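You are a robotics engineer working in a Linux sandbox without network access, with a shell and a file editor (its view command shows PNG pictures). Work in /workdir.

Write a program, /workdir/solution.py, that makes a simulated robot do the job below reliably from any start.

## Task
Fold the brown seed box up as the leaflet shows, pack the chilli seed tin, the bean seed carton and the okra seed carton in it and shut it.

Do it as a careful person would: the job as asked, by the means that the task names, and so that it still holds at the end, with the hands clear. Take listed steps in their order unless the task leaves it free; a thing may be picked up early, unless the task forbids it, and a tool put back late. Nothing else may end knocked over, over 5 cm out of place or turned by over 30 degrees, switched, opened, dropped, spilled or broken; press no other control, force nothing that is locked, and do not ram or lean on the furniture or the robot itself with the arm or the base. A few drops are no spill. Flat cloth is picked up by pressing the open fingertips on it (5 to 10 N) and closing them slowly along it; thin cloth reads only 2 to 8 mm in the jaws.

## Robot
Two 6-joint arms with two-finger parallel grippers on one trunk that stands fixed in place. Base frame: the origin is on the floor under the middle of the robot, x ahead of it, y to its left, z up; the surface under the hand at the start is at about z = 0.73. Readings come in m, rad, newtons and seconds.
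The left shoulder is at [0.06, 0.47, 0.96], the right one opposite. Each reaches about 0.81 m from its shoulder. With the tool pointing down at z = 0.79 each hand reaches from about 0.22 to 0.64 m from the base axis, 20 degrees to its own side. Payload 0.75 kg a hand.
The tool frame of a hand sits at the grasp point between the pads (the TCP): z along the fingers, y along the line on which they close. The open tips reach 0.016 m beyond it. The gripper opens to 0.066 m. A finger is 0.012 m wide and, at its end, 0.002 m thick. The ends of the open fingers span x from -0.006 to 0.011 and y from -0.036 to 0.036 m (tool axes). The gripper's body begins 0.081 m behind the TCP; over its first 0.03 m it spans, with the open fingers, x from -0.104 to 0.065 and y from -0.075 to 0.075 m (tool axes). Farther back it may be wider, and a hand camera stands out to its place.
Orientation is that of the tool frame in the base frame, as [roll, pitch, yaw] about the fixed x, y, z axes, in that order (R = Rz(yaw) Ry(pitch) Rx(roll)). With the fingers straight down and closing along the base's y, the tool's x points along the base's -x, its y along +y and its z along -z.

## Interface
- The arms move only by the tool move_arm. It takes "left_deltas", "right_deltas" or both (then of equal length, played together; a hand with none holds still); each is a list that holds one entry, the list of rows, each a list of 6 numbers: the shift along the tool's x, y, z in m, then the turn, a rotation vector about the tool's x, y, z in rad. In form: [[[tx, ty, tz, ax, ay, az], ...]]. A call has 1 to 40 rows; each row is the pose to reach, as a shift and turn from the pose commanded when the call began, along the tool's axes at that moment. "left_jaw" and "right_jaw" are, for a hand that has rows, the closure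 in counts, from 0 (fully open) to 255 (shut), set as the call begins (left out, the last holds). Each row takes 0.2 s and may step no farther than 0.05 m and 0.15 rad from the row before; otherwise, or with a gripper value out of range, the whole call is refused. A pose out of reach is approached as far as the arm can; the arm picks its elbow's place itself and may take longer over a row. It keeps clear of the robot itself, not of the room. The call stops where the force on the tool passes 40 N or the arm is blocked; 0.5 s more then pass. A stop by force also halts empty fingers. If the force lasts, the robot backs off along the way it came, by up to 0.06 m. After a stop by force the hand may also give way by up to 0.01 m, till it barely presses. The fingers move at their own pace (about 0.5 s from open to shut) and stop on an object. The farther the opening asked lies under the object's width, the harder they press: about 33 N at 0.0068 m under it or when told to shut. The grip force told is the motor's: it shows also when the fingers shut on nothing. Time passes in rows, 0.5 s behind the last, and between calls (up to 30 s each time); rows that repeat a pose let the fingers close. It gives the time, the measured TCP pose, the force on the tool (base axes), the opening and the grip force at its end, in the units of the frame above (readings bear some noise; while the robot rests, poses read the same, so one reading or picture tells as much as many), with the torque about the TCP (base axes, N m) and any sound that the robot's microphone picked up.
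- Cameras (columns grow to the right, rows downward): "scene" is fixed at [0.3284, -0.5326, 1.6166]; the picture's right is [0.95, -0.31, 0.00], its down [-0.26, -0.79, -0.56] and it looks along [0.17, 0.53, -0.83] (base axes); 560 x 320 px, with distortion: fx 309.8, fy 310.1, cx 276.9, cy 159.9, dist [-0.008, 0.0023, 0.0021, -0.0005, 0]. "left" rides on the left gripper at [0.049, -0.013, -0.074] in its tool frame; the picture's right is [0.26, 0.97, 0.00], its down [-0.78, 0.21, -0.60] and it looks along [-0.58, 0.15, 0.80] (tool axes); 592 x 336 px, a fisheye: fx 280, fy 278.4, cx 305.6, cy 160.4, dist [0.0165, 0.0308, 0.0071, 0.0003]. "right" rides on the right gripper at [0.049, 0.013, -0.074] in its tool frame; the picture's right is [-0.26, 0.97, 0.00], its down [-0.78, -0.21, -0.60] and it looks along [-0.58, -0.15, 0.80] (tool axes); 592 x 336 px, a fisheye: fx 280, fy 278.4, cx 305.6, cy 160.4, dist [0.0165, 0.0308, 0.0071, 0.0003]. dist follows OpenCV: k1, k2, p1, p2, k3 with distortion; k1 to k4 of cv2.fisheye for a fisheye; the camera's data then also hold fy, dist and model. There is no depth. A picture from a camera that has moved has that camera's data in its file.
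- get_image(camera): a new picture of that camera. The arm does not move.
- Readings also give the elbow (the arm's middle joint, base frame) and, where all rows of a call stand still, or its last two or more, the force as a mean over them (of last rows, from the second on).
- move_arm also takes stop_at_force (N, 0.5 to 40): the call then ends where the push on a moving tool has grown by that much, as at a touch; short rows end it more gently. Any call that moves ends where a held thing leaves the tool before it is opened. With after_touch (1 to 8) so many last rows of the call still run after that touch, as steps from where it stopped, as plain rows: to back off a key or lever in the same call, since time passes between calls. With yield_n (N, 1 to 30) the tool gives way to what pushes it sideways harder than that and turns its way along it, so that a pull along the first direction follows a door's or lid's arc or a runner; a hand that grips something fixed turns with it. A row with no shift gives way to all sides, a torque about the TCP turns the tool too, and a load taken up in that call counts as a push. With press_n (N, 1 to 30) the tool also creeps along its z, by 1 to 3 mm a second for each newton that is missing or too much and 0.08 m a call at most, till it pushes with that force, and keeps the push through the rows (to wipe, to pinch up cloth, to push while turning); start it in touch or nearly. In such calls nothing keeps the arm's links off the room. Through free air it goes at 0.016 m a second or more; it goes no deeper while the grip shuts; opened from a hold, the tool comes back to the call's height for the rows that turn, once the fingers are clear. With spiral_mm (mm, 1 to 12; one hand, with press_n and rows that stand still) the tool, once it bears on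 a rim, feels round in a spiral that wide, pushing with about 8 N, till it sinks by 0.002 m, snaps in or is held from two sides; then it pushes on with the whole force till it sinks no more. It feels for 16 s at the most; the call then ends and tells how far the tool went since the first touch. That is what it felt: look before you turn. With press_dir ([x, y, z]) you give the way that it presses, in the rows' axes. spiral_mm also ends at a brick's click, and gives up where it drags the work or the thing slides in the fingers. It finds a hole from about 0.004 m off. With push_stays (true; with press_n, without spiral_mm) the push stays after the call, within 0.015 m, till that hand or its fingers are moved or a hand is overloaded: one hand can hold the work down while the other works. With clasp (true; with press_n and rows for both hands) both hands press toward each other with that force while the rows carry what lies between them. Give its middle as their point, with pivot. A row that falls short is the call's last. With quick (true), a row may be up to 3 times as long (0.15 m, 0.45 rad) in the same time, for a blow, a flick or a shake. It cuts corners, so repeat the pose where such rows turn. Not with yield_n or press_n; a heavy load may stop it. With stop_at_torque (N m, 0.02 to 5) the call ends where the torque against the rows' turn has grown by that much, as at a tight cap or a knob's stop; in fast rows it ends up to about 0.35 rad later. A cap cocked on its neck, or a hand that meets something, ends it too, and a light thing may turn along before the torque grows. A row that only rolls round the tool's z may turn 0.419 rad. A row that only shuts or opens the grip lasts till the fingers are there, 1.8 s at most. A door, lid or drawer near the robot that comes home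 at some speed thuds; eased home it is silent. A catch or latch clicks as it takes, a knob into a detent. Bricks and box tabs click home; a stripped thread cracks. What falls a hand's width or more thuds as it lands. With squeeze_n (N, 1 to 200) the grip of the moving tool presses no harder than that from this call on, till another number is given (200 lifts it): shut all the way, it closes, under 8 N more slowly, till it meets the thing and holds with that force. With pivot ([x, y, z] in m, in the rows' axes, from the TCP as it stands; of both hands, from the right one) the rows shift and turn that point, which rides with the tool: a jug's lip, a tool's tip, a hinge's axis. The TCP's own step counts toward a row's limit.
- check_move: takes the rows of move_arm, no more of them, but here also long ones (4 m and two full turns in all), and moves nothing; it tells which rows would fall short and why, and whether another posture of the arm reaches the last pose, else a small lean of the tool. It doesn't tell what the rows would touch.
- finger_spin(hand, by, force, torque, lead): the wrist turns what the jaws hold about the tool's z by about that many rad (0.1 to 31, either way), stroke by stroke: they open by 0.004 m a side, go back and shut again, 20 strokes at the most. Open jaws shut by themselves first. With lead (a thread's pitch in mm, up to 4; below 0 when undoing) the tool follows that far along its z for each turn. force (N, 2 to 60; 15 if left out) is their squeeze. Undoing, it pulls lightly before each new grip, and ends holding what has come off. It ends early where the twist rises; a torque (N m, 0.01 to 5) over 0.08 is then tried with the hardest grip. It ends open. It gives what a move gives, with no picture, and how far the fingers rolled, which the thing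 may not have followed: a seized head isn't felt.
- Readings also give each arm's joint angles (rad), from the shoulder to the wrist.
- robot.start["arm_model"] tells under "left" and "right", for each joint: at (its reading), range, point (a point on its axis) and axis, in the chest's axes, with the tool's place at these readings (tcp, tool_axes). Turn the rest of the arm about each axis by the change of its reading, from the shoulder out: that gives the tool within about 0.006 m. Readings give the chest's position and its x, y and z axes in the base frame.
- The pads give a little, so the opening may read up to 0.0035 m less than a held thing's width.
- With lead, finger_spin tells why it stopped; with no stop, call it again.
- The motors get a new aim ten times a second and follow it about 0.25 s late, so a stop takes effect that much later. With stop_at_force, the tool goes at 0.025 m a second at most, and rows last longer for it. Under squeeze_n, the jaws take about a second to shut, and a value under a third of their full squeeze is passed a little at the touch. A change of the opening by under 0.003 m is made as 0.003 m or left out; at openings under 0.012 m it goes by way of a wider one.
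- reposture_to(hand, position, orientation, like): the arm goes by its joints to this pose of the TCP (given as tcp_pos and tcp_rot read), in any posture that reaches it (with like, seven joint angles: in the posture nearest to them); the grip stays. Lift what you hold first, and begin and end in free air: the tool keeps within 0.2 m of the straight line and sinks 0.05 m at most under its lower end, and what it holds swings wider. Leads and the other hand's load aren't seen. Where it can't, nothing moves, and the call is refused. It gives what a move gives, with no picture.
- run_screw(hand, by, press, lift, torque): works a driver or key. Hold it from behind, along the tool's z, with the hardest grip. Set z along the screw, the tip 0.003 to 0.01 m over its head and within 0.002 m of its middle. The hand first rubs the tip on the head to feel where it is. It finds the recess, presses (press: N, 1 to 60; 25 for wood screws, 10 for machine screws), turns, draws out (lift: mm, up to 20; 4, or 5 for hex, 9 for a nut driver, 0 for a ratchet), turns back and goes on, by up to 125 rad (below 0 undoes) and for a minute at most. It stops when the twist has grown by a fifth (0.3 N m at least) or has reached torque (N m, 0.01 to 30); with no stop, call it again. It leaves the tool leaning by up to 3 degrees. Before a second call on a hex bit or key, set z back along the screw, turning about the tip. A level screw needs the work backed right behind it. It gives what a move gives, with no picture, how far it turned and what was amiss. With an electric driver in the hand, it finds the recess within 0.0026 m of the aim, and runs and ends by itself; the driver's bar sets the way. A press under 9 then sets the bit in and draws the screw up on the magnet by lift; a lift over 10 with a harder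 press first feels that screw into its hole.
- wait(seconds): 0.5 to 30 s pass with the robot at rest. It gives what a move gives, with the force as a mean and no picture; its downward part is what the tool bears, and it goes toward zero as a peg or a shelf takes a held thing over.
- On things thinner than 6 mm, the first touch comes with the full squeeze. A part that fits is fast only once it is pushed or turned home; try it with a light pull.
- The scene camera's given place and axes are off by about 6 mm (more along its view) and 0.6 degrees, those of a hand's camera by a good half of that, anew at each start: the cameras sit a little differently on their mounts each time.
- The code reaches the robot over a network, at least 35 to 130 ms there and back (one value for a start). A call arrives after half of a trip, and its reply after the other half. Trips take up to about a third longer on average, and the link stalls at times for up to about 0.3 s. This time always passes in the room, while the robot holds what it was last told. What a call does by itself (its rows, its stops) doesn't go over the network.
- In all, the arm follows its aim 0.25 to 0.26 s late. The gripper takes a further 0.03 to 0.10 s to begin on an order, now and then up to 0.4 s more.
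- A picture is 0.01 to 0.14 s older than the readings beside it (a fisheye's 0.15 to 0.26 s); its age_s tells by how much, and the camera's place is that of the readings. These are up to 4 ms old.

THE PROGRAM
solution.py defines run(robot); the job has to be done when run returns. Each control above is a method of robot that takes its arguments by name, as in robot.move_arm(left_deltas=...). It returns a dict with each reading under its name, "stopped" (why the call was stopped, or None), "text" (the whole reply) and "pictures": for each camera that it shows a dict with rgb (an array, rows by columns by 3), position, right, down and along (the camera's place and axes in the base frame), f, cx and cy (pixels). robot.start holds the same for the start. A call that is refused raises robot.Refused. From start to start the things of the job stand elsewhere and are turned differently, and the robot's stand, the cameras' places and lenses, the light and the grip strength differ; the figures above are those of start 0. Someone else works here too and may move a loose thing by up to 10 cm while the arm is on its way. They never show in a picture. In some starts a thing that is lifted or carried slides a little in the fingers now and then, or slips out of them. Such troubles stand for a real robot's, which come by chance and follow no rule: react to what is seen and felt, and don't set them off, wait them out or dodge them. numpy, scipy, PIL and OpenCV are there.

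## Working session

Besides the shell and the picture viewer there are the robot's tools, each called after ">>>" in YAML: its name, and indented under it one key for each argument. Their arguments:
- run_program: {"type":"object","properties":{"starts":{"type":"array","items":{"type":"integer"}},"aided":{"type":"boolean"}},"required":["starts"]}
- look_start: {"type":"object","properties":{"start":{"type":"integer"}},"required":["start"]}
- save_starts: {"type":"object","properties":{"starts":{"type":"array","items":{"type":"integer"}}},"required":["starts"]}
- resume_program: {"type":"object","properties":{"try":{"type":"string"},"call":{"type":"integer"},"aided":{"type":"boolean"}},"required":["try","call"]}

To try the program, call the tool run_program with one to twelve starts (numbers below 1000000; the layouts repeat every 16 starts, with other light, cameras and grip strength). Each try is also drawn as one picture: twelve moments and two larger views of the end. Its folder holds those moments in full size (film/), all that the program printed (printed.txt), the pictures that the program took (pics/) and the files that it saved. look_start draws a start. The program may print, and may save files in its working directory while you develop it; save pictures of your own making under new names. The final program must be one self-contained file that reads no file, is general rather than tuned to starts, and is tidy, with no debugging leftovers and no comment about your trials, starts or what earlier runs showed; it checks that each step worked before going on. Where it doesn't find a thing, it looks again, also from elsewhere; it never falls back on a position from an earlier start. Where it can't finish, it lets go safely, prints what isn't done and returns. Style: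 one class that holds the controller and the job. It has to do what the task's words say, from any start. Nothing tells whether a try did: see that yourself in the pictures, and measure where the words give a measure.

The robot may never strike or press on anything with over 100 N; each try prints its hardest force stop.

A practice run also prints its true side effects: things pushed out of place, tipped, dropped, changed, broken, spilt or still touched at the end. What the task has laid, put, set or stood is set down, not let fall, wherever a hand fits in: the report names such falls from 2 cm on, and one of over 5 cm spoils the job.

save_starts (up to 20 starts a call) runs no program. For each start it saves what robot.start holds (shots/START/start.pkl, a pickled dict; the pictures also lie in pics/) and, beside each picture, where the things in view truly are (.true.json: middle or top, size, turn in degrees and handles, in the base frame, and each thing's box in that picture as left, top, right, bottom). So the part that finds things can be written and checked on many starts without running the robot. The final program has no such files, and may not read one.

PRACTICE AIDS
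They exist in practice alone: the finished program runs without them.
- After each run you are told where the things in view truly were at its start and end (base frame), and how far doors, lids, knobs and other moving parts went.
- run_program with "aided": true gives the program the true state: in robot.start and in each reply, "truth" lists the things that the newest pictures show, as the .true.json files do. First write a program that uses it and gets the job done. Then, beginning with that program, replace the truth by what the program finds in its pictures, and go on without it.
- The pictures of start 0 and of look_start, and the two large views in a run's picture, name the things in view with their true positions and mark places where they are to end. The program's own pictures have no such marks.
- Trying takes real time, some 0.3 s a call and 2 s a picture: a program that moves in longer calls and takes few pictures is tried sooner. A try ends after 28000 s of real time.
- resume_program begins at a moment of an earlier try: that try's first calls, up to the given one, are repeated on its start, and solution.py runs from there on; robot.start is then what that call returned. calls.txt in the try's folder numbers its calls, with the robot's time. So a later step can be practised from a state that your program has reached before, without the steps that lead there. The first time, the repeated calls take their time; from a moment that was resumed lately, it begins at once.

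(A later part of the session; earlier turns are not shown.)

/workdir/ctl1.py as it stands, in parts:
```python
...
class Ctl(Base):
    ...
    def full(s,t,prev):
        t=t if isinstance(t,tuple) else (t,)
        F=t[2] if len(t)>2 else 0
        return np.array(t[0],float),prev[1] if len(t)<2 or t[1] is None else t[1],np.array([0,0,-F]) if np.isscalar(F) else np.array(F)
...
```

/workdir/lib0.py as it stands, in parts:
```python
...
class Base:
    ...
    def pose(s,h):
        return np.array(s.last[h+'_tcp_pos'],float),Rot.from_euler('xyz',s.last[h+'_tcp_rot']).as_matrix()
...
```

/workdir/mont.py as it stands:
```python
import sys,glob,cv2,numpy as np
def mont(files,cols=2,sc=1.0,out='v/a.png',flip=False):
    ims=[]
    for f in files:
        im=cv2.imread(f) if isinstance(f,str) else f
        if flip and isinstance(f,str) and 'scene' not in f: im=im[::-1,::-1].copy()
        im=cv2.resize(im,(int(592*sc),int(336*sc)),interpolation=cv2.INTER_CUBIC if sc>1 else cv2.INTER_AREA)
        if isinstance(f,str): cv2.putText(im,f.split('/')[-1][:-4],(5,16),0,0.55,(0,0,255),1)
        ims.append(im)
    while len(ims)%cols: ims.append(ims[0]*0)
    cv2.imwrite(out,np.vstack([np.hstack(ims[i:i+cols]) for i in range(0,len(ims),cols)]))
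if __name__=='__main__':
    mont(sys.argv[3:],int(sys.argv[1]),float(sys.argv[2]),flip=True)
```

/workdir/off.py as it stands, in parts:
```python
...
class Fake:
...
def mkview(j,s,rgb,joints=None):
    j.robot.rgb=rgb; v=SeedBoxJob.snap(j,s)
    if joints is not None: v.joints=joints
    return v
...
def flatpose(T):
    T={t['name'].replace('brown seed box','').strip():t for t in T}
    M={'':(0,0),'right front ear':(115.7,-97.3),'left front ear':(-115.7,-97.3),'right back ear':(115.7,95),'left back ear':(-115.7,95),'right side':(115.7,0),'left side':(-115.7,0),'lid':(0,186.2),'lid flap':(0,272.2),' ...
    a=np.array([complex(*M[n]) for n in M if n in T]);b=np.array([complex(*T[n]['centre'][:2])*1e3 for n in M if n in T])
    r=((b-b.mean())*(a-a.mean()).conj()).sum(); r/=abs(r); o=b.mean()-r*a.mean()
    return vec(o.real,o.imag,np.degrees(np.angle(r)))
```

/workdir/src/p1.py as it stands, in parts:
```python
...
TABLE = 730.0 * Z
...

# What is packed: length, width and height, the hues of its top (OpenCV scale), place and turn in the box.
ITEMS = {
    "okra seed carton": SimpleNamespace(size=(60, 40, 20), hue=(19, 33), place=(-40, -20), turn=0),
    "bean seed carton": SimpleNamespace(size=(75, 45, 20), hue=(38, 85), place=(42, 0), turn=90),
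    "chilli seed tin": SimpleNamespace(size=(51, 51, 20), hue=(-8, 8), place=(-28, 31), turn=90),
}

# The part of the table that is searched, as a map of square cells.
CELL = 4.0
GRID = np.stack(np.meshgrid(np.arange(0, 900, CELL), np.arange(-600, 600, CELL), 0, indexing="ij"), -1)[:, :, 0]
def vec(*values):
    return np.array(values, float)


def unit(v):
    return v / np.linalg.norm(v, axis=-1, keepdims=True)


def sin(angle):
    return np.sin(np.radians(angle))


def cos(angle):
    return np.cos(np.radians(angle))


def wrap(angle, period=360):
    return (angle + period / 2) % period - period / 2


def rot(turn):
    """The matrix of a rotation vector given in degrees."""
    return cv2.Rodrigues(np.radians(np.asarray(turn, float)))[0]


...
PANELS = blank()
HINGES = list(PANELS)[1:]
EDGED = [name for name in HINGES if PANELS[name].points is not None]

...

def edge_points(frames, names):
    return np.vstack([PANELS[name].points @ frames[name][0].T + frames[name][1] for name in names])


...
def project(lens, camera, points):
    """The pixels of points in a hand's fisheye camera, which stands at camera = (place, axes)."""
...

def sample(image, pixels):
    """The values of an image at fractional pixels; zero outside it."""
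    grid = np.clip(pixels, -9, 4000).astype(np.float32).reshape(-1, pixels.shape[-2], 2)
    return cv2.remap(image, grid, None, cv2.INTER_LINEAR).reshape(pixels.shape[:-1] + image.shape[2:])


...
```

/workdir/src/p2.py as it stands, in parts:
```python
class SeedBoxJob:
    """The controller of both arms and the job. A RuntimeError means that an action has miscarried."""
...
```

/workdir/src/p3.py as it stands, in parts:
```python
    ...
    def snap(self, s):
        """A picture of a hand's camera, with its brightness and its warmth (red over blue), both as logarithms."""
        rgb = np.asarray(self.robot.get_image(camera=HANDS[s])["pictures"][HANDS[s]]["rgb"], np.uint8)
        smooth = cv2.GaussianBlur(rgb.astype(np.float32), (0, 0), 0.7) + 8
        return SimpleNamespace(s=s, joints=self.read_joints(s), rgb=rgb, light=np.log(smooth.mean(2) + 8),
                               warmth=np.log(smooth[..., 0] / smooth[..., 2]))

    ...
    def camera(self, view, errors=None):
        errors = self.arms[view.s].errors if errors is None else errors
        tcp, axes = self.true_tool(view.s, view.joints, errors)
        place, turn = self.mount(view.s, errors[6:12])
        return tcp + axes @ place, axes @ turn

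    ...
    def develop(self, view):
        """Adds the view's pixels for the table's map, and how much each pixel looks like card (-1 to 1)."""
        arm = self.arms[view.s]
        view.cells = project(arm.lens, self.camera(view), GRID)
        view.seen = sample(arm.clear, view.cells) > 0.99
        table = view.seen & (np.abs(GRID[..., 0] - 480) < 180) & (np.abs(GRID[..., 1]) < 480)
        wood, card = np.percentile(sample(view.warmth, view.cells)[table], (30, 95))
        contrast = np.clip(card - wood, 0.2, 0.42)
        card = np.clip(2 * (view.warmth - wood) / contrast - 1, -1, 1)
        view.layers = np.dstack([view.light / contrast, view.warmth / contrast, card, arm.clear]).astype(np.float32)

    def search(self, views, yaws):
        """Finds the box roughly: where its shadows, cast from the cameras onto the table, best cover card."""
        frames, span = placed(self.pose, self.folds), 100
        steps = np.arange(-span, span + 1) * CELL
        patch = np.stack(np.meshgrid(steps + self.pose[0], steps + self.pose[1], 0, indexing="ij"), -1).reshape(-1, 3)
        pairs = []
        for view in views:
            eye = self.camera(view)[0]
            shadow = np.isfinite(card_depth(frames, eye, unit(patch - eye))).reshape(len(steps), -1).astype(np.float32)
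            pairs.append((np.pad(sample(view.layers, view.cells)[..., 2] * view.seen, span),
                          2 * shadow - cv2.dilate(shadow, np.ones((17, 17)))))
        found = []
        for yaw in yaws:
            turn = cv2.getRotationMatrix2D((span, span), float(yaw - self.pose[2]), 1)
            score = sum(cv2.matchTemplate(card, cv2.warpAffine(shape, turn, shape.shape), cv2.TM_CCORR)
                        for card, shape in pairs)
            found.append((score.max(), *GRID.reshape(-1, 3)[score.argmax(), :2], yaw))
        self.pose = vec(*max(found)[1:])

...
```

>>> run_program:
  starts: [114,131,148,166,183,193]
  aided: true

```text
start 114: the program ran to its end; ended at 15 s after 18 calls; force stops 0; side effects: none; picture: runs/058_start114/film.png
truly, at the start (base frame, m): brown seed box middle [0.3, 0.098, 0.731], turned -50.0 degrees; chilli seed tin middle [0.334, 0.417, 0.74], turned -92.0 degrees; brown seed box inside top [0.301, 0.099, 0.733], turned -50.0 degrees; bean seed carton middle [0.289, -0.208, 0.74], turned -99.0 degrees; okra seed carton middle [0.383, -0.216, 0.74], turned -76.0 degrees; brown seed box left lid wing middle [0.376, 0.301, 0.731], turned to 0.0 degrees (shut 90.0, open 0.0); brown seed box right front ear middle [0.3, -0.053, 0.731], turned to -0.0 degrees (shut 90.0, open 0.0); brown seed box lid middle [0.442, 0.219, 0.731], turned to -0.0 degrees (shut 90.0, open 0.0); brown seed box right side middle [0.375, 0.01, 0.731], turned to 0.0 degrees (shut 90.0, open 0.0); brown seed box left back ear middle [0.297, 0.248, 0.731], turned to 0.0 degrees (shut 90.0, open 0.0); brown seed box back wall middle [0.373, 0.16, 0.731], turned to -0.0 degrees (shut 90.0, open 0.0); brown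 seed box lid flap middle [0.507, 0.275, 0.731], turned to -0.0 degrees (shut 90.0, open 0.0); brown seed box right lid wing middle [0.512, 0.141, 0.731], turned to 0.0 degrees (shut 90.0, open 0.0); brown seed box right back ear middle [0.447, 0.072, 0.731], turned to 0.0 degrees (shut 90.0, open 0.0); brown seed box left side middle [0.225, 0.186, 0.731], turned to 0.0 degrees (shut 90.0, open 0.0); brown seed box front wall middle [0.227, 0.036, 0.731], turned to -0.0 degrees (shut 90.0, open 0.0)
truly, at the end (base frame, m): brown seed box middle [0.3, 0.098, 0.731], turned -50.0 degrees; chilli seed tin middle [0.334, 0.417, 0.74], turned -92.0 degrees; brown seed box inside top [0.301, 0.099, 0.733], turned -50.0 degrees; bean seed carton middle [0.289, -0.208, 0.74], turned -99.0 degrees; okra seed carton middle [0.383, -0.216, 0.74], turned -76.0 degrees; brown seed box right front ear middle [0.3, -0.053, 0.731], turned to -0.0 degrees (shut 90.0, open 0.0); brown seed box back wall middle [0.373, 0.16, 0.731], turned to -0.0 degrees (shut 90.0, open 0.0); brown seed box left back ear middle [0.297, 0.248, 0.731], turned to 0.0 degrees (shut 90.0, open 0.0); brown seed box left side middle [0.225, 0.186, 0.731], turned to 0.0 degrees (shut 90.0, open 0.0); brown seed box right side middle [0.375, 0.01, 0.731], turned to 0.0 degrees (shut 90.0, open 0.0); brown seed box right back ear middle [0.447, 0.072, 0.731], turned to 0.0 degrees (shut 90.0, open 0.0); brown seed box lid middle [0.442, 0.219, 0.731], turned to -0.0 degrees (shut 90.0, open 0.0); brown seed box front wall middle [0.227, 0.036, 0.731], turned to -0.0 degrees (shut 90.0, open 0.0); brown seed box wall top middle [0.206, 0.018, 0.731], turned to -0.0 degrees (shut 90.0, open 0.0); brown seed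 box left lid wing middle [0.376, 0.301, 0.731], turned to 0.0 degrees (shut 90.0, open 0.0); brown seed box right lid wing middle [0.512, 0.141, 0.731], turned to 0.0 degrees (shut 90.0, open 0.0)
truly, parts that move: brown seed box left lid wing turns from 90 (shut) to 0 (open) degrees: 0 at the start, 0 to 0 on the way, 0 at the end; brown seed box right front ear turns from 90 (shut) to 0 (open) degrees: -0 at the start, -0 to -0 on the way, -0 at the end; brown seed box lid turns from 90 (shut) to 0 (open) degrees: -0 at the start, -0 to -0 on the way, -0 at the end; brown seed box right side turns from 90 (shut) to 0 (open) degrees: 0 at the start, 0 to 0 on the way, 0 at the end; brown seed box left back ear turns from 90 (shut) to 0 (open) degrees: 0 at the start, 0 to 0 on the way, 0 at the end; brown seed box back wall turns from 90 (shut) to 0 (open) degrees: -0 at the start, -0 to -0 on the way, -0 at the end; brown seed box lid flap turns from 90 (shut) to 0 (open) degrees: -0 at the start, -0 to -0 on the way, -0 at the end; brown seed box right lid wing turns from 90 (shut) to 0 (open) degrees: 0 at the start, 0 to 0 on the way, 0 at the end

start 131: the program ran to its end; ended at 16 s after 18 calls; force stops 0; side effects: none; picture: runs/058_start131/film.png
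truly, at the start (base frame, m): brown seed box middle [0.348, 0.059, 0.731], turned -46.0 degrees; chilli seed tin middle [0.336, 0.298, 0.74], turned -112.0 degrees; brown seed box inside top [0.349, 0.06, 0.733], turned -46.0 degrees; bean seed carton middle [0.29, -0.266, 0.74], turned -103.0 degrees; okra seed carton middle [0.384, -0.312, 0.74], turned -104.0 degrees; brown seed box right front ear middle [0.358, -0.092, 0.731], turned to -0.0 degrees (shut 90.0, open 0.0); brown seed box left side middle [0.267, 0.142, 0.731], turned to 0.0 degrees (shut 90.0, open 0.0); brown seed box left back ear middle [0.336, 0.208, 0.731], turned to 0.0 degrees (shut 90.0, open 0.0); brown seed box back wall middle [0.416, 0.126, 0.731], turned to -0.0 degrees (shut 90.0, open 0.0); brown seed box inner wall middle [0.24, -0.045, 0.731], turned to 0.0 degrees (shut 90.0, open 0.0); brown seed box wall top middle [0.259, -0.027, 0.731], turned to -0.0 degrees (shut 90.0, open 0.0); brown seed box front wall middle [0.279, -0.008, 0.731], turned to -0.0 degrees (shut 90.0, open 0.0); brown seed box left front ear middle [0.197, 0.074, 0.731], turned to -0.0 degrees (shut 90.0, open 0.0); brown seed box left lid wing middle [0.41, 0.266, 0.731], turned to 0.0 degrees (shut 90.0, open 0.0); brown seed box lid middle [0.481, 0.189, 0.731], turned to -0.0 degrees (shut 90.0, open 0.0); brown seed box right side middle [0.428, -0.024, 0.731], turned to 0.0 degrees (shut 90.0, open 0.0)
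truly, at the end (base frame, m): brown seed box middle [0.348, 0.059, 0.731], turned -46.0 degrees; chilli seed tin middle [0.336, 0.298, 0.74], turned -112.0 degrees; brown seed box inside top [0.349, 0.06, 0.733], turned -46.0 degrees; bean seed carton middle [0.29, -0.266, 0.74], turned -103.0 degrees; okra seed carton middle [0.384, -0.312, 0.74], turned -104.0 degrees; brown seed box right front ear middle [0.358, -0.092, 0.731], turned to -0.0 degrees (shut 90.0, open 0.0); brown seed box left side middle [0.267, 0.142, 0.731], turned to 0.0 degrees (shut 90.0, open 0.0); brown seed box left back ear middle [0.336, 0.208, 0.731], turned to 0.0 degrees (shut 90.0, open 0.0); brown seed box back wall middle [0.416, 0.126, 0.731], turned to -0.0 degrees (shut 90.0, open 0.0); brown seed box inner wall middle [0.24, -0.045, 0.731], turned to 0.0 degrees (shut 90.0, open 0.0); brown seed box wall top middle [0.259, -0.027, 0.731], turned to -0.0 degrees (shut 90.0, open 0.0); brown seed box front wall middle [0.279, -0.008, 0.731], turned to -0.0 degrees (shut 90.0, open 0.0); brown seed box left front ear middle [0.197, 0.074, 0.731], turned to -0.0 degrees (shut 90.0, open 0.0); brown seed box left lid wing middle [0.41, 0.266, 0.731], turned to 0.0 degrees (shut 90.0, open 0.0); brown seed box right side middle [0.428, -0.024, 0.731], turned to 0.0 degrees (shut 90.0, open 0.0); brown seed box lid middle [0.481, 0.189, 0.731], turned to -0.0 degrees (shut 90.0, open 0.0)
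truly, parts that move: brown seed box right front ear turns from 90 (shut) to 0 (open) degrees: -0 at the start, -0 to -0 on the way, -0 at the end; brown seed box left side turns from 90 (shut) to 0 (open) degrees: 0 at the start, 0 to 0 on the way, 0 at the end; brown seed box left back ear turns from 90 (shut) to 0 (open) degrees: 0 at the start, 0 to 0 on the way, 0 at the end; brown seed box back wall turns from 90 (shut) to 0 (open) degrees: -0 at the start, -0 to -0 on the way, -0 at the end; brown seed box inner wall turns from 90 (shut) to 0 (open) degrees: 0 at the start, 0 to 0 on the way, 0 at the end; brown seed box wall top turns from 90 (shut) to 0 (open) degrees: -0 at the start, -0 to -0 on the way, -0 at the end; brown seed box front wall turns from 90 (shut) to 0 (open) degrees: -0 at the start, -0 to -0 on the way, -0 at the end; brown seed box left front ear turns from 90 (shut) to 0 (open) degrees: -0 at the start, -0 to -0 on the way, -0 at the end

start 148: the program ran to its end; ended at 15 s after 18 calls; force stops 0; side effects: none; picture: runs/058_start148/film.png
truly, at the start (base frame, m): brown seed box middle [0.349, 0.119, 0.731], turned 150.0 degrees; chilli seed tin middle [0.421, 0.348, 0.74], turned -75.0 degrees; brown seed box inside top [0.348, 0.118, 0.733], turned 150.0 degrees; bean seed carton middle [0.338, -0.237, 0.74], turned -112.0 degrees; okra seed carton middle [0.461, -0.278, 0.74], turned -84.0 degrees; brown seed box left lid wing middle [0.345, -0.097, 0.731], turned to 0.0 degrees (shut 90.0, open 0.0); brown seed box lid middle [0.256, -0.041, 0.731], turned to -0.0 degrees (shut 90.0, open 0.0); brown seed box lid flap middle [0.212, -0.116, 0.731], turned to -0.0 degrees (shut 90.0, open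 0.0); brown seed box left back ear middle [0.401, -0.021, 0.731], turned to 0.0 degrees (shut 90.0, open 0.0); brown seed box back wall middle [0.301, 0.037, 0.731], turned to -0.0 degrees (shut 90.0, open 0.0); brown seed box right side middle [0.249, 0.178, 0.731], turned to 0.0 degrees (shut 90.0, open 0.0); brown seed box front wall middle [0.398, 0.202, 0.731], turned to -0.0 degrees (shut 90.0, open 0.0); brown seed box right front ear middle [0.299, 0.262, 0.731], turned to -0.0 degrees (shut 90.0, open 0.0); brown seed box wall top middle [0.411, 0.226, 0.731], turned to -0.0 degrees (shut 90.0, open 0.0); brown seed box inner wall middle [0.425, 0.249, 0.731], turned to -0.0 degrees (shut 90.0, open 0.0); brown seed box right lid wing middle [0.163, 0.009, 0.731], turned to 0.0 degrees (shut 90.0, open 0.0)
truly, at the end (base frame, m): brown seed box middle [0.349, 0.119, 0.731], turned 150.0 degrees; chilli seed tin middle [0.421, 0.348, 0.74], turned -75.0 degrees; brown seed box inside top [0.348, 0.118, 0.733], turned 150.0 degrees; bean seed carton middle [0.338, -0.237, 0.74], turned -112.0 degrees; okra seed carton middle [0.461, -0.278, 0.74], turned -84.0 degrees; brown seed box left lid wing middle [0.345, -0.097, 0.731], turned to 0.0 degrees (shut 90.0, open 0.0); brown seed box front wall middle [0.398, 0.202, 0.731], turned to -0.0 degrees (shut 90.0, open 0.0); brown seed box right side middle [0.249, 0.178, 0.731], turned to 0.0 degrees (shut 90.0, open 0.0); brown seed box back wall middle [0.301, 0.037, 0.731], turned to -0.0 degrees (shut 90.0, open 0.0); brown seed box wall top middle [0.411, 0.226, 0.731], turned to -0.0 degrees (shut 90.0, open 0.0); brown seed box lid flap middle [0.212, -0.116, 0.731], turned to -0.0 degrees (shut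 90.0, open 0.0); brown seed box lid middle [0.256, -0.041, 0.731], turned to -0.0 degrees (shut 90.0, open 0.0); brown seed box right front ear middle [0.299, 0.262, 0.731], turned to -0.0 degrees (shut 90.0, open 0.0); brown seed box left back ear middle [0.401, -0.021, 0.731], turned to 0.0 degrees (shut 90.0, open 0.0); brown seed box left side middle [0.449, 0.061, 0.731], turned to -0.0 degrees (shut 90.0, open 0.0); brown seed box right back ear middle [0.202, 0.095, 0.731], turned to 0.0 degrees (shut 90.0, open 0.0)
truly, parts that move: brown seed box left lid wing turns from 90 (shut) to 0 (open) degrees: 0 at the start, 0 to 0 on the way, 0 at the end; brown seed box lid turns from 90 (shut) to 0 (open) degrees: -0 at the start, -0 to -0 on the way, -0 at the end; brown seed box lid flap turns from 90 (shut) to 0 (open) degrees: -0 at the start, -0 to -0 on the way, -0 at the end; brown seed box left back ear turns from 90 (shut) to 0 (open) degrees: 0 at the start, 0 to 0 on the way, 0 at the end; brown seed box back wall turns from 90 (shut) to 0 (open) degrees: -0 at the start, -0 to -0 on the way, -0 at the end; brown seed box right side turns from 90 (shut) to 0 (open) degrees: 0 at the start, 0 to 0 on the way, 0 at the end; brown seed box front wall turns from 90 (shut) to 0 (open) degrees: -0 at the start, -0 to -0 on the way, -0 at the end; brown seed box right front ear turns from 90 (shut) to 0 (open) degrees: -0 at the start, -0 to -0 on the way, -0 at the end

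start 166: the program ran to its end; ended at 16 s after 18 calls; force stops 0; side effects: none; picture: runs/058_start166/film.png
truly, at the start (base frame, m): brown seed box middle [0.451, 0.059, 0.731], turned -164.0 degrees; chilli seed tin middle [0.521, 0.326, 0.74], turned -115.0 degrees; brown seed box inside top [0.452, 0.057, 0.733], turned -164.0 degrees; bean seed carton middle [0.461, -0.313, 0.74], turned -104.0 degrees; okra seed carton middle [0.557, -0.276, 0.74], turned -87.0 degrees; brown seed box right front ear middle [0.313, 0.12, 0.731], turned to -0.0 degrees (shut 90.0, open 0.0); brown seed box right side middle [0.341, 0.026, 0.731], turned to 0.0 degrees (shut 90.0, open 0.0); brown seed box front wall middle [0.425, 0.151, 0.731], turned to -0.0 degrees (shut 90.0, open 0.0); brown seed box wall top middle [0.417, 0.177, 0.731], turned to -0.0 degrees (shut 90.0, open 0.0); brown seed box inner wall middle [0.409, 0.203, 0.731], turned to 0.0 degrees (shut 90.0, open 0.0); brown seed box right lid wing middle [0.404, -0.152, 0.731], turned to 0.0 degrees (shut 90.0, open 0.0); brown seed box right back ear middle [0.368, -0.065, 0.731], turned to 0.0 degrees (shut 90.0, open 0.0); brown seed box back wall middle [0.478, -0.033, 0.731], turned to -0.0 degrees (shut 90.0, open 0.0); brown seed box left front ear middle [0.535, 0.185, 0.731], turned to -0.0 degrees (shut 90.0, open 0.0); brown seed box left side middle [0.562, 0.092, 0.731], turned to 0.0 degrees (shut 90.0, open 0.0); brown seed box lid middle [0.504, -0.12, 0.731], turned to -0.0 degrees (shut 90.0, open 0.0)
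truly, at the end (base frame, m): brown seed box middle [0.451, 0.059, 0.731], turned -164.0 degrees; chilli seed tin middle [0.521, 0.326, 0.74], turned -115.0 degrees; brown seed box inside top [0.452, 0.057, 0.733], turned -164.0 degrees; bean seed carton middle [0.461, -0.313, 0.74], turned -104.0 degrees; okra seed carton middle [0.557, -0.276, 0.74], turned -87.0 degrees; brown seed box right front ear middle [0.313, 0.12, 0.731], turned to -0.0 degrees (shut 90.0, open 0.0); brown seed box right lid wing middle [0.404, -0.152, 0.731], turned to 0.0 degrees (shut 90.0, open 0.0); brown seed box right back ear middle [0.368, -0.065, 0.731], turned to 0.0 degrees (shut 90.0, open 0.0); brown seed box front wall middle [0.425, 0.151, 0.731], turned to -0.0 degrees (shut 90.0, open 0.0); brown seed box wall top middle [0.417, 0.177, 0.731], turned to -0.0 degrees (shut 90.0, open 0.0); brown seed box inner wall middle [0.409, 0.203, 0.731], turned to 0.0 degrees (shut 90.0, open 0.0); brown seed box right side middle [0.341, 0.026, 0.731], turned to 0.0 degrees (shut 90.0, open 0.0); brown seed box lid middle [0.504, -0.12, 0.731], turned to -0.0 degrees (shut 90.0, open 0.0); brown seed box back wall middle [0.478, -0.033, 0.731], turned to -0.0 degrees (shut 90.0, open 0.0); brown seed box lid flap middle [0.528, -0.202, 0.731], turned to -0.0 degrees (shut 90.0, open 0.0); brown seed box left front ear middle [0.535, 0.185, 0.731], turned to -0.0 degrees (shut 90.0, open 0.0)
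truly, parts that move: brown seed box right front ear turns from 90 (shut) to 0 (open) degrees: -0 at the start, -0 to -0 on the way, -0 at the end; brown seed box right side turns from 90 (shut) to 0 (open) degrees: 0 at the start, 0 to 0 on the way, 0 at the end; brown seed box front wall turns from 90 (shut) to 0 (open) degrees: -0 at the start, -0 to -0 on the way, -0 at the end; brown seed box wall top turns from 90 (shut) to 0 (open) degrees: -0 at the start, -0 to -0 on the way, -0 at the end; brown seed box inner wall turns from 90 (shut) to 0 (open) degrees: 0 at the start, 0 to 0 on the way, 0 at the end; brown seed box right lid wing turns from 90 (shut) to 0 (open) degrees: 0 at the start, 0 to 0 on the way, 0 at the end; brown seed box right back ear turns from 90 (shut) to 0 (open) degrees: 0 at the start, 0 to 0 on the way, 0 at the end; brown seed box back wall turns from 90 (shut) to 0 (open) degrees: -0 at the start, -0 to -0 on the way, -0 at the end

start 183: the program ran to its end; ended at 15 s after 18 calls; force stops 0; side effects: none; picture: runs/058_start183/film.png
truly, at the start (base frame, m): brown seed box middle [0.357, 0.065, 0.731], turned -161.0 degrees; chilli seed tin middle [0.34, 0.349, 0.74], turned -95.0 degrees; brown seed box inside top [0.357, 0.064, 0.733], turned -161.0 degrees; bean seed carton middle [0.326, -0.299, 0.74], turned -108.0 degrees; okra seed carton middle [0.411, -0.292, 0.74], turned -90.0 degrees; brown seed box front wall middle [0.325, 0.156, 0.731], turned to -0.0 degrees (shut 90.0, open 0.0); brown seed box wall top middle [0.316, 0.182, 0.731], turned to -0.0 degrees (shut 90.0, open 0.0); brown seed box inner wall middle [0.308, 0.207, 0.731], turned to 0.0 degrees (shut 90.0, open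 0.0); brown seed box right front ear middle [0.216, 0.12, 0.731], turned to -0.0 degrees (shut 90.0, open 0.0); brown seed box left front ear middle [0.434, 0.195, 0.731], turned to -0.0 degrees (shut 90.0, open 0.0); brown seed box right side middle [0.247, 0.027, 0.731], turned to 0.0 degrees (shut 90.0, open 0.0); brown seed box left side middle [0.466, 0.103, 0.731], turned to 0.0 degrees (shut 90.0, open 0.0); brown seed box right lid wing middle [0.319, -0.148, 0.731], turned to 0.0 degrees (shut 90.0, open 0.0); brown seed box back wall middle [0.388, -0.025, 0.731], turned to -0.0 degrees (shut 90.0, open 0.0); brown seed box right back ear middle [0.279, -0.062, 0.731], turned to 0.0 degrees (shut 90.0, open 0.0); brown seed box lid middle [0.417, -0.111, 0.731], turned to -0.0 degrees (shut 90.0, open 0.0)
truly, at the end (base frame, m): brown seed box middle [0.357, 0.065, 0.731], turned -161.0 degrees; chilli seed tin middle [0.34, 0.349, 0.74], turned -95.0 degrees; brown seed box inside top [0.357, 0.064, 0.733], turned -161.0 degrees; bean seed carton middle [0.326, -0.299, 0.74], turned -108.0 degrees; okra seed carton middle [0.411, -0.292, 0.74], turned -90.0 degrees; brown seed box front wall middle [0.325, 0.156, 0.731], turned to -0.0 degrees (shut 90.0, open 0.0); brown seed box wall top middle [0.316, 0.182, 0.731], turned to -0.0 degrees (shut 90.0, open 0.0); brown seed box right lid wing middle [0.319, -0.148, 0.731], turned to 0.0 degrees (shut 90.0, open 0.0); brown seed box inner wall middle [0.308, 0.207, 0.731], turned to 0.0 degrees (shut 90.0, open 0.0); brown seed box lid middle [0.417, -0.111, 0.731], turned to -0.0 degrees (shut 90.0, open 0.0); brown seed box right back ear middle [0.279, -0.062, 0.731], turned to 0.0 degrees (shut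 90.0, open 0.0); brown seed box right front ear middle [0.216, 0.12, 0.731], turned to -0.0 degrees (shut 90.0, open 0.0); brown seed box left front ear middle [0.434, 0.195, 0.731], turned to -0.0 degrees (shut 90.0, open 0.0); brown seed box right side middle [0.247, 0.027, 0.731], turned to 0.0 degrees (shut 90.0, open 0.0); brown seed box left side middle [0.466, 0.103, 0.731], turned to 0.0 degrees (shut 90.0, open 0.0); brown seed box back wall middle [0.388, -0.025, 0.731], turned to -0.0 degrees (shut 90.0, open 0.0)
truly, parts that move: brown seed box front wall turns from 90 (shut) to 0 (open) degrees: -0 at the start, -0 to -0 on the way, -0 at the end; brown seed box wall top turns from 90 (shut) to 0 (open) degrees: -0 at the start, -0 to -0 on the way, -0 at the end; brown seed box inner wall turns from 90 (shut) to 0 (open) degrees: 0 at the start, 0 to 0 on the way, 0 at the end; brown seed box right front ear turns from 90 (shut) to 0 (open) degrees: -0 at the start, -0 to -0 on the way, -0 at the end; brown seed box left front ear turns from 90 (shut) to 0 (open) degrees: -0 at the start, -0 to -0 on the way, -0 at the end; brown seed box right side turns from 90 (shut) to 0 (open) degrees: 0 at the start, 0 to 0 on the way, 0 at the end; brown seed box left side turns from 90 (shut) to 0 (open) degrees: 0 at the start, 0 to 0 on the way, 0 at the end; brown seed box right lid wing turns from 90 (shut) to 0 (open) degrees: 0 at the start, 0 to 0 on the way, 0 at the end

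start 193: the program ran to its end; ended at 15 s after 18 calls; force stops 0; side effects: none; picture: runs/058_start193/film.png
truly, at the start (base frame, m): brown seed box middle [0.47, 0.056, 0.731], turned 157.0 degrees; chilli seed tin middle [0.421, 0.32, 0.74], turned -94.0 degrees; brown seed box inside top [0.469, 0.054, 0.733], turned 157.0 degrees; bean seed carton middle [0.408, -0.302, 0.74], turned -116.0 degrees; okra seed carton middle [0.503, -0.27, 0.74], turned -87.0 degrees; brown seed box lid flap middle [0.363, -0.194, 0.731], turned to -0.0 degrees (shut 90.0, open 0.0); brown seed box lid middle [0.397, -0.115, 0.731], turned to -0.0 degrees (shut 90.0, open 0.0); brown seed box left lid wing middle [0.492, -0.159, 0.731], turned to 0.0 degrees (shut 90.0, open 0.0); brown seed box right lid wing middle [0.299, -0.077, 0.731], turned to 0.0 degrees (shut 90.0, open 0.0); brown seed box back wall middle [0.432, -0.032, 0.731], turned to -0.0 degrees (shut 90.0, open 0.0); brown seed box left back ear middle [0.538, -0.077, 0.731], turned to 0.0 degrees (shut 90.0, open 0.0); brown seed box right side middle [0.363, 0.101, 0.731], turned to 0.0 degrees (shut 90.0, open 0.0); brown seed box right front ear middle [0.401, 0.191, 0.731], turned to -0.0 degrees (shut 90.0, open 0.0); brown seed box right back ear middle [0.326, 0.014, 0.731], turned to 0.0 degrees (shut 90.0, open 0.0); brown seed box front wall middle [0.507, 0.144, 0.731], turned to -0.0 degrees (shut 90.0, open 0.0); brown seed box wall top middle [0.518, 0.169, 0.731], turned to -0.0 degrees (shut 90.0, open 0.0)
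truly, at the end (base frame, m): brown seed box middle [0.47, 0.056, 0.731], turned 157.0 degrees; chilli seed tin middle [0.421, 0.32, 0.74], turned -94.0 degrees; brown seed box inside top [0.469, 0.054, 0.733], turned 157.0 degrees; bean seed carton middle [0.408, -0.302, 0.74], turned -116.0 degrees; okra seed carton middle [0.503, -0.27, 0.74], turned -87.0 degrees; brown seed box right lid wing middle [0.299, -0.077, 0.731], turned to 0.0 degrees (shut 90.0, open 0.0); brown seed box lid middle [0.397, -0.115, 0.731], turned to -0.0 degrees (shut 90.0, open 0.0); brown seed box lid flap middle [0.363, -0.194, 0.731], turned to -0.0 degrees (shut 90.0, open 0.0); brown seed box right side middle [0.363, 0.101, 0.731], turned to 0.0 degrees (shut 90.0, open 0.0); brown seed box right front ear middle [0.401, 0.191, 0.731], turned to -0.0 degrees (shut 90.0, open 0.0); brown seed box right back ear middle [0.326, 0.014, 0.731], turned to 0.0 degrees (shut 90.0, open 0.0); brown seed box back wall middle [0.432, -0.032, 0.731], turned to -0.0 degrees (shut 90.0, open 0.0); brown seed box left lid wing middle [0.492, -0.159, 0.731], turned to 0.0 degrees (shut 90.0, open 0.0); brown seed box front wall middle [0.507, 0.144, 0.731], turned to -0.0 degrees (shut 90.0, open 0.0); brown seed box wall top middle [0.518, 0.169, 0.731], turned to -0.0 degrees (shut 90.0, open 0.0); brown seed box inner wall middle [0.528, 0.194, 0.731], turned to 0.0 degrees (shut 90.0, open 0.0)
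truly, parts that move: brown seed box lid flap turns from 90 (shut) to 0 (open) degrees: -0 at the start, -0 to -0 on the way, -0 at the end; brown seed box lid turns from 90 (shut) to 0 (open) degrees: -0 at the start, -0 to -0 on the way, -0 at the end; brown seed box left lid wing turns from 90 (shut) to 0 (open) degrees: 0 at the start, 0 to 0 on the way, 0 at the end; brown seed box right lid wing turns from 90 (shut) to 0 (open) degrees: 0 at the start, 0 to 0 on the way, 0 at the end; brown seed box back wall turns from 90 (shut) to 0 (open) degrees: -0 at the start, -0 to -0 on the way, -0 at the end; brown seed box left back ear turns from 90 (shut) to 0 (open) degrees: 0 at the start, 0 to 0 on the way, 0 at the end; brown seed box right side turns from 90 (shut) to 0 (open) degrees: 0 at the start, 0 to 0 on the way, 0 at the end; brown seed box right front ear turns from 90 (shut) to 0 (open) degrees: -0 at the start, -0 to -0 on the way, -0 at the end
```

```bash
cd /workdir; cat > last.sh <<'E'
n=$(ls runs | tail -1 | cut -d_ -f1); for d in runs/${1:-$n}_*; do echo "== $d"; cut -c1-220 $d/out.txt; done
E
sh last.sh
```

```text
== runs/058_start114
STEP 0 find the blank #0 t=0
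  -> 0.9741847826086957 #18 [305.1  93.3 309.8] err [ 5.1 -4.7 -0.2]
The box is folded, packed and shut.
END 18 14.9 
== runs/058_start131
STEP 0 find the blank #0 t=0
  -> 0.9956989247311828 #18 [342.8  55.1 313.8] err [-5.2 -3.9 -0.2]
The box is folded, packed and shut.
END 18 15.5 
== runs/058_start148
STEP 0 find the blank #0 t=0
  -> 0.9630952380952381 #18 [343.9 120.9 150. ] err [-5.1  1.9 -0. ]
The box is folded, packed and shut.
END 18 14.8 
== runs/058_start166
STEP 0 find the blank #0 t=0
  -> 0.99137187230371 #18 [450.9  61.8 196.1] err [-0.1  2.8  0.1]
The box is folded, packed and shut.
END 18 15.5 
== runs/058_start183
STEP 0 find the blank #0 t=0
  -> 0.9770642201834863 #18 [352.5  72.9 199.4] err [-4.5  7.9  0.4]
The box is folded, packed and shut.
END 18 14.3 
== runs/058_start193
STEP 0 find the blank #0 t=0
  -> 0.9913378248315688 #18 [468.8  54.7 157.1] err [-1.2 -1.3  0.1]
The box is folded, packed and shut.
END 18 14.7 
```

```bash
cd /workdir && cat >> off.py <<'E'
def load(d):
    L=pickle.load(open(d+'/log.pkl','rb')); j=SeedBoxJob.__new__(SeedBoxJob); j.__dict__.update(L['state']); j.robot=Fake(None); j.read_joints=lambda s:None
    def view(i):
        p=L['pics'][i]; v=mkview(j,p['s'],cv2.imdecode(p['png'],1),p['joints']); j.develop(v); v.T=p['T']; v.n=p['n']; return v
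    return j,view,L
E
cat > t3.py <<'E'
from off import *
ims=[]
for d in sorted(glob.glob('runs/058*')):
    j,view,L=load(d); V=[view(i) for i in range(12)]
    A=[]
    for v in V:
        c=sample(v.rgb.astype(np.float32),v.cells); t=v.seen&(np.abs(GRID[...,0]-480)<180)&(np.abs(GRID[...,1])<480)&(sample(v.layers,v.cells)[...,2]<0)
        A.append(np.where(v.seen[...,None],c/np.median(c[t],0)*140,np.nan))
    M=np.nan_to_num(np.nanmedian(A,0)); ims.append(np.clip(M,0,255).astype(np.uint8)[::-1,::-1,::-1])
    for n in ITEMS:
        c=np.array(V[-1].T[n]['centre'])*1e3-TABLE; o=[]
        for v in V:
            u=project(j.arms[v.s].lens,j.camera(v),c+rot(Z*0)@vec(0,0,0)+np.array([[a,b,5] for a in(-35,35) for b in(-35,35)]))
            o.append(int(sample(j.arms[v.s].clear,u).min()>.9))
        print(n[:4],''.join(map(str,o)),end=' ')
    print()
cv2.imwrite('v/a.png',np.vstack([np.hstack(ims[:3]),np.hstack(ims[3:])]))
E
python3 t3.py 2>/dev/null
```

```text
okra 110000101000 bean 000000001001 chil 001000000100 
okra 100000001000 bean 010000101001 chil 101000000110 
okra 010001001010 bean 110000001000 chil 001010000100 
okra 010001001000 bean 100001001000 chil 000010000101 
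okra 100001001000 bean 100100001000 chil 101000000110 
okra 010001001010 bean 100000001000 chil 001010000100 
```

View /workdir/v/a.png

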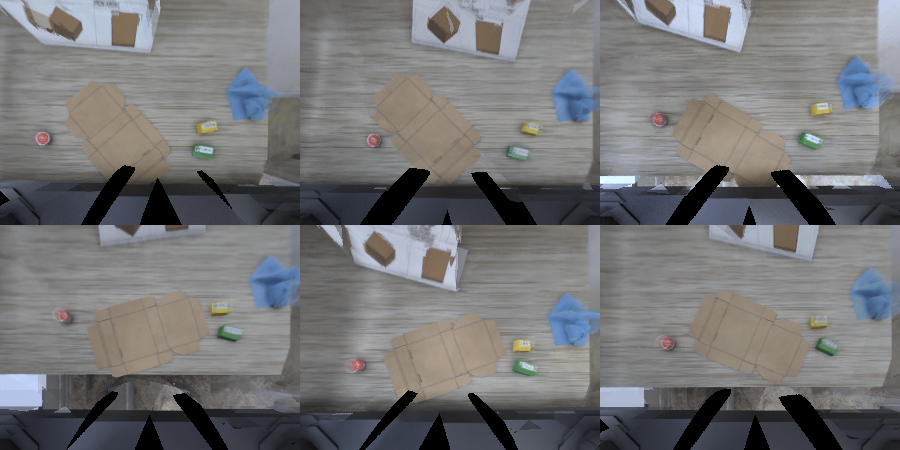

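```bash
cd /workdir && python3 - <<'E'
s=open('src/p1.py').read()
a=s.index('# What is packed'); b=s.index('# The part of the table')
s=s[:a]+'''# What is packed: its size, the angles of its colour (0 red, 90 yellow), and its place and turn in the box.
ITEMS = {
    "okra seed carton": SimpleNamespace(size=(60, 40, 20), round=False, hues=(68, 105), place=(-40, -20), turn=0),
    "bean seed carton": SimpleNamespace(size=(75, 45, 20), round=False, hues=(125, 200), place=(42, 0), turn=90),
    "chilli seed tin": SimpleNamespace(size=(51, 51, 20), round=True, hues=(-30, 25), place=(-28, 31), turn=90),
}
TIN_LABEL = 44.0

'''+s[b:]
s=s.replace('''def sample(image''','''def rays_of(lens, camera, pixels):
    """The unit rays through pixels of a hand's camera, in the world."""
    flat = (pixels - lens.centre) / lens.focal
    angles = np.linspace(0, 1.4, 100)
    angle = np.interp(np.linalg.norm(flat, axis=1), angles * np.polyval([*lens.dist[::-1], 1], angles ** 2), angles)
    return np.c_[unit(flat) * np.sin(angle)[:, None], np.cos(angle)] @ camera[1].T


def sample(image''',1)
s=s.replace('''def edge_points''','''def clearance(poses, outline, points):
    """For each pose of a convex outline, how far the nearest of the points lies outside it."""
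    poses = np.asarray(poses, float)
    offsets = points[:, :2] @ (1, 1j) - (poses[..., :2] @ (1, 1j))[..., None]
    local = offsets * np.exp(-1j * np.radians(poses[..., 2:]))
    gap = np.full(local.shape, -np.inf)
    for way, extent in zip(COMPASS, (outline[:, :2] @ COMPASS.T).max(0)):
        gap = np.maximum(gap, local.real * way[0] + local.imag * way[1] - extent)
    return gap.min(-1, initial=np.inf)


def edge_points''',1)
s=s.replace('''EDGED = [''','''FLAT = np.vstack([panel.corners for panel in PANELS.values()])
COMPASS = np.c_[cos(np.arange(0, 360, 10)), sin(np.arange(0, 360, 10))]
EDGED = [''',1)
open('src/p1.py','w').write(s)
s=open('src/p3.py').read()
s=s.replace('''with its brightness and its warmth (red over blue), both as logarithms."""''','''with the logarithms of its brightness and of red over green and blue."""''')
s=s.replace('''                               warmth=np.log(smooth[..., 0] / smooth[..., 2]))''','''                               redness=np.log(smooth[..., 0] / smooth[..., 1]),
                               warmth=np.log(smooth[..., 0] / smooth[..., 2]))''')
a=s.index("        wood, card = np"); b=s.index("    def search")
s=s[:a]+'''        wood, card = np.percentile(sample(view.warmth, view.cells)[table], (30, 95))
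        view.warmth -= wood
        view.redness -= np.percentile(sample(view.redness, view.cells)[table], 30)
        contrast = np.clip(card - wood, 0.2, 0.42)
        card = np.clip(2 * view.warmth / contrast - 1, -1, 1)
        view.layers = np.dstack([view.light / contrast, view.warmth / contrast, card, arm.clear]).astype(np.float32)

'''+s[b:]
s=s.replace('''"""Adds the view's pixels for the table's map, and how much each pixel looks like card (-1 to 1)."""''','''"""Maps a view onto the table, takes the wood's colour out of it and rates each pixel as card (-1 to 1)."""''')
s+='''    def sight(self, views, name, floor=0):
        """Finds an item by its colour and outline. Gives its place, its turn and the misfit (mm), or None."""
        item, found = ITEMS[name], []
        length, width, height = item.size
        yaws = np.arange(0, 180, 1.5)
        shape = COMPASS * TIN_LABEL / 2 if item.round else vec((1, 1), (1, -1), (-1, 1), (-1, -1)) * (length, width) / 2
        extents = np.array([(shape @ rot(Z * yaw)[:2, :2].T @ COMPASS.T).max(0) for yaw in yaws])
        for view in views:
            arm, camera = self.arms[view.s], self.camera(view)
            yellowness = view.warmth - view.redness
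            hue = wrap(np.degrees(np.arctan2(yellowness, view.redness)) - 90) + 90
            vivid = np.hypot(view.redness, yellowness) * (hue > item.hues[0]) * (hue < item.hues[1]) * arm.clear
            mask = cv2.morphologyEx((vivid > 0.25).astype(np.uint8), cv2.MORPH_OPEN, np.ones((2, 2)))
            count, labels, stats, _ = cv2.connectedComponentsWithStats(cv2.dilate(mask, np.ones((5, 5))))
            for label in np.flatnonzero(stats[1:, cv2.CC_STAT_AREA] > 200) + 1:
                patch = vivid * (labels == label)
                pixels = np.argwhere(patch > 0.4 * np.percentile(patch[patch > 0.25], 40))[:, ::-1]
                rays = rays_of(arm.lens, camera, cv2.convexHull(pixels.astype(np.float32))[:, 0])
                drop = camera[0][2] - floor - height
                rim = rays[:, :2] * drop / np.maximum(-rays[:, 2:], 1e-3)
                sides = np.maximum(0, -COMPASS @ rim.mean(0)) * height / (drop + height) * (not item.round)
                spare = (rim @ COMPASS.T).max(0) - sides - extents
                places = spare @ COMPASS * 2 / len(COMPASS)
                misfits = np.sqrt(((spare - places @ COMPASS.T) ** 2).mean(1))
                best = misfits.argmin()
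                distance = np.hypot(np.linalg.norm(places[best]), drop)
                place = camera[0][:2] + places[best]
                if misfits[best] < 9 and 150 < place[0] < 750 and abs(place[1]) < 600:
                    found.append((misfits[best] + distance / 200, *place, yaws[best], misfits[best]))
        if not found:
            return None
        _, x, y, yaw, misfit = min(found)
        return SimpleNamespace(place=vec(x, y, floor), yaw=yaw, misfit=misfit)

    @staticmethod
    def find_obstacles(views):
        """Points round the things beyond the blank that are paler or bluer than the table."""
        seen = sum(view.seen.astype(int) for view in views)
        cool = sum(view.seen & (sample(view.warmth, view.cells) < -0.07) for view in views)
        mask = (2 * cool > seen) & (GRID[..., 0] > 350) & (np.abs(GRID[..., 1]) < 500)
        mask = cv2.morphologyEx(mask.astype(np.uint8), cv2.MORPH_OPEN, np.ones((4, 4)))
        rims = [rim[::3, 0] for rim in cv2.findContours(mask, cv2.RETR_EXTERNAL, cv2.CHAIN_APPROX_NONE)[0]
                if cv2.contourArea(rim) > 300]
        return np.vstack([GRID[rim[:, 1], rim[:, 0]] for rim in rims] + [np.zeros((0, 3))])

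'''
open('src/p3.py','w').write(s)
E
cat > t3.py <<'E'
from off import *
for d in sorted(glob.glob('runs/058*')):
    j,view,L=load(d); V=[view(i) for i in range(12)]; off=j.pose[:2]-flatpose(V[-1].T.values())[:2]; t=time.time()
    for n in ITEMS:
        T=V[-1].T[n]; r=j.sight(V,n); print(n[:4],r and (r.place[:2]-off-np.array(T['centre'][:2])*1e3,round(wrap(r.yaw-T['yaw'],180)),round(float(r.misfit),1)),end=' ')
    o=j.find_obstacles(V); m=o[np.abs(o[:,1])<300]; print(len(o),m[m[:,0].argmin()],round(time.time()-t,1))
E
python3 t3.py | sed 's/array//g'
```

```text
okra (([-2.23, -0.68]), 0, 1.7) bean (([-2.89, -0.32]), 0, 1.9) chil (([3.11, 0.86]), 77, 0.6) 292 [692.   4.   0.] 0.2
okra (([-1.77,  3.45]), -12, 5.4) bean (([-3.45,  4.74]), -14, 6.2) chil (([ 1.26, -0.45]), -23, 0.4) 177 [ 660. -256.    0.] 0.2
okra (([ 1.07, -0.61]), -2, 1.6) bean (([ 1.33, -0.82]), 1, 2.3) chil (([-0.21, -0.32]), -33, 0.2) 186 [696.  44.   0.] 0.2
okra (([-6.04,  2.19]), -14, 6.2) bean (([-3.51,  3.59]), -10, 6.2) chil (([ 3.11, -2.12]), -65, 0.4) 124 [820. 160.   0.] 0.2
okra (([ 3.44, -0.38]), -2, 1.8) bean (([ 2.59, -1.59]), -2, 2.1) chil (([-1.24, -1.96]), 65, 0.2) 178 [640. -24.   0.] 0.2
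okra (([-1.82,  1.88]), -9, 5.1) bean (([-0.03,  2.79]), -7, 5.8) chil (([-0.73, -1.16]), -41, 0.2) 144 [ 760. -240.    0.] 0.2
```

```bash
cd /workdir && cat > t4.py <<'E'
from off import *
rows=[]
for d,ids in (('runs/058_start131',(0,8,6,8)),('runs/058_start166',(5,8,5,8))):
    j,view,L=load(d); r=[]
    for i,n in zip(ids,['okra seed carton']*2+['bean seed carton']*2):
        v=view(i); c=np.array(v.T[n]['centre'])*1e3-TABLE; u=project(j.arms[v.s].lens,j.camera(v),c)
        ye=v.warmth-v.redness; hue=wrap(np.degrees(np.arctan2(ye,v.redness))-90)+90; it=ITEMS[n]; viv=np.hypot(v.redness,ye)*(hue>it.hues[0])*(hue<it.hues[1])
        cr=lambda im:cv2.resize(cv2.getRectSubPix(im,(90,70),tuple(u)),None,fx=2.4,fy=2.4)
        r.append(np.vstack([cr(v.rgb[...,::-1].copy()),cr(np.dstack([np.clip(viv*200,0,255).astype(np.uint8)]*3))]))
    rows.append(np.hstack(r))
cv2.imwrite('v/a.png',np.vstack(rows))
E
python3 t4.py
```

```text
(no output)
```

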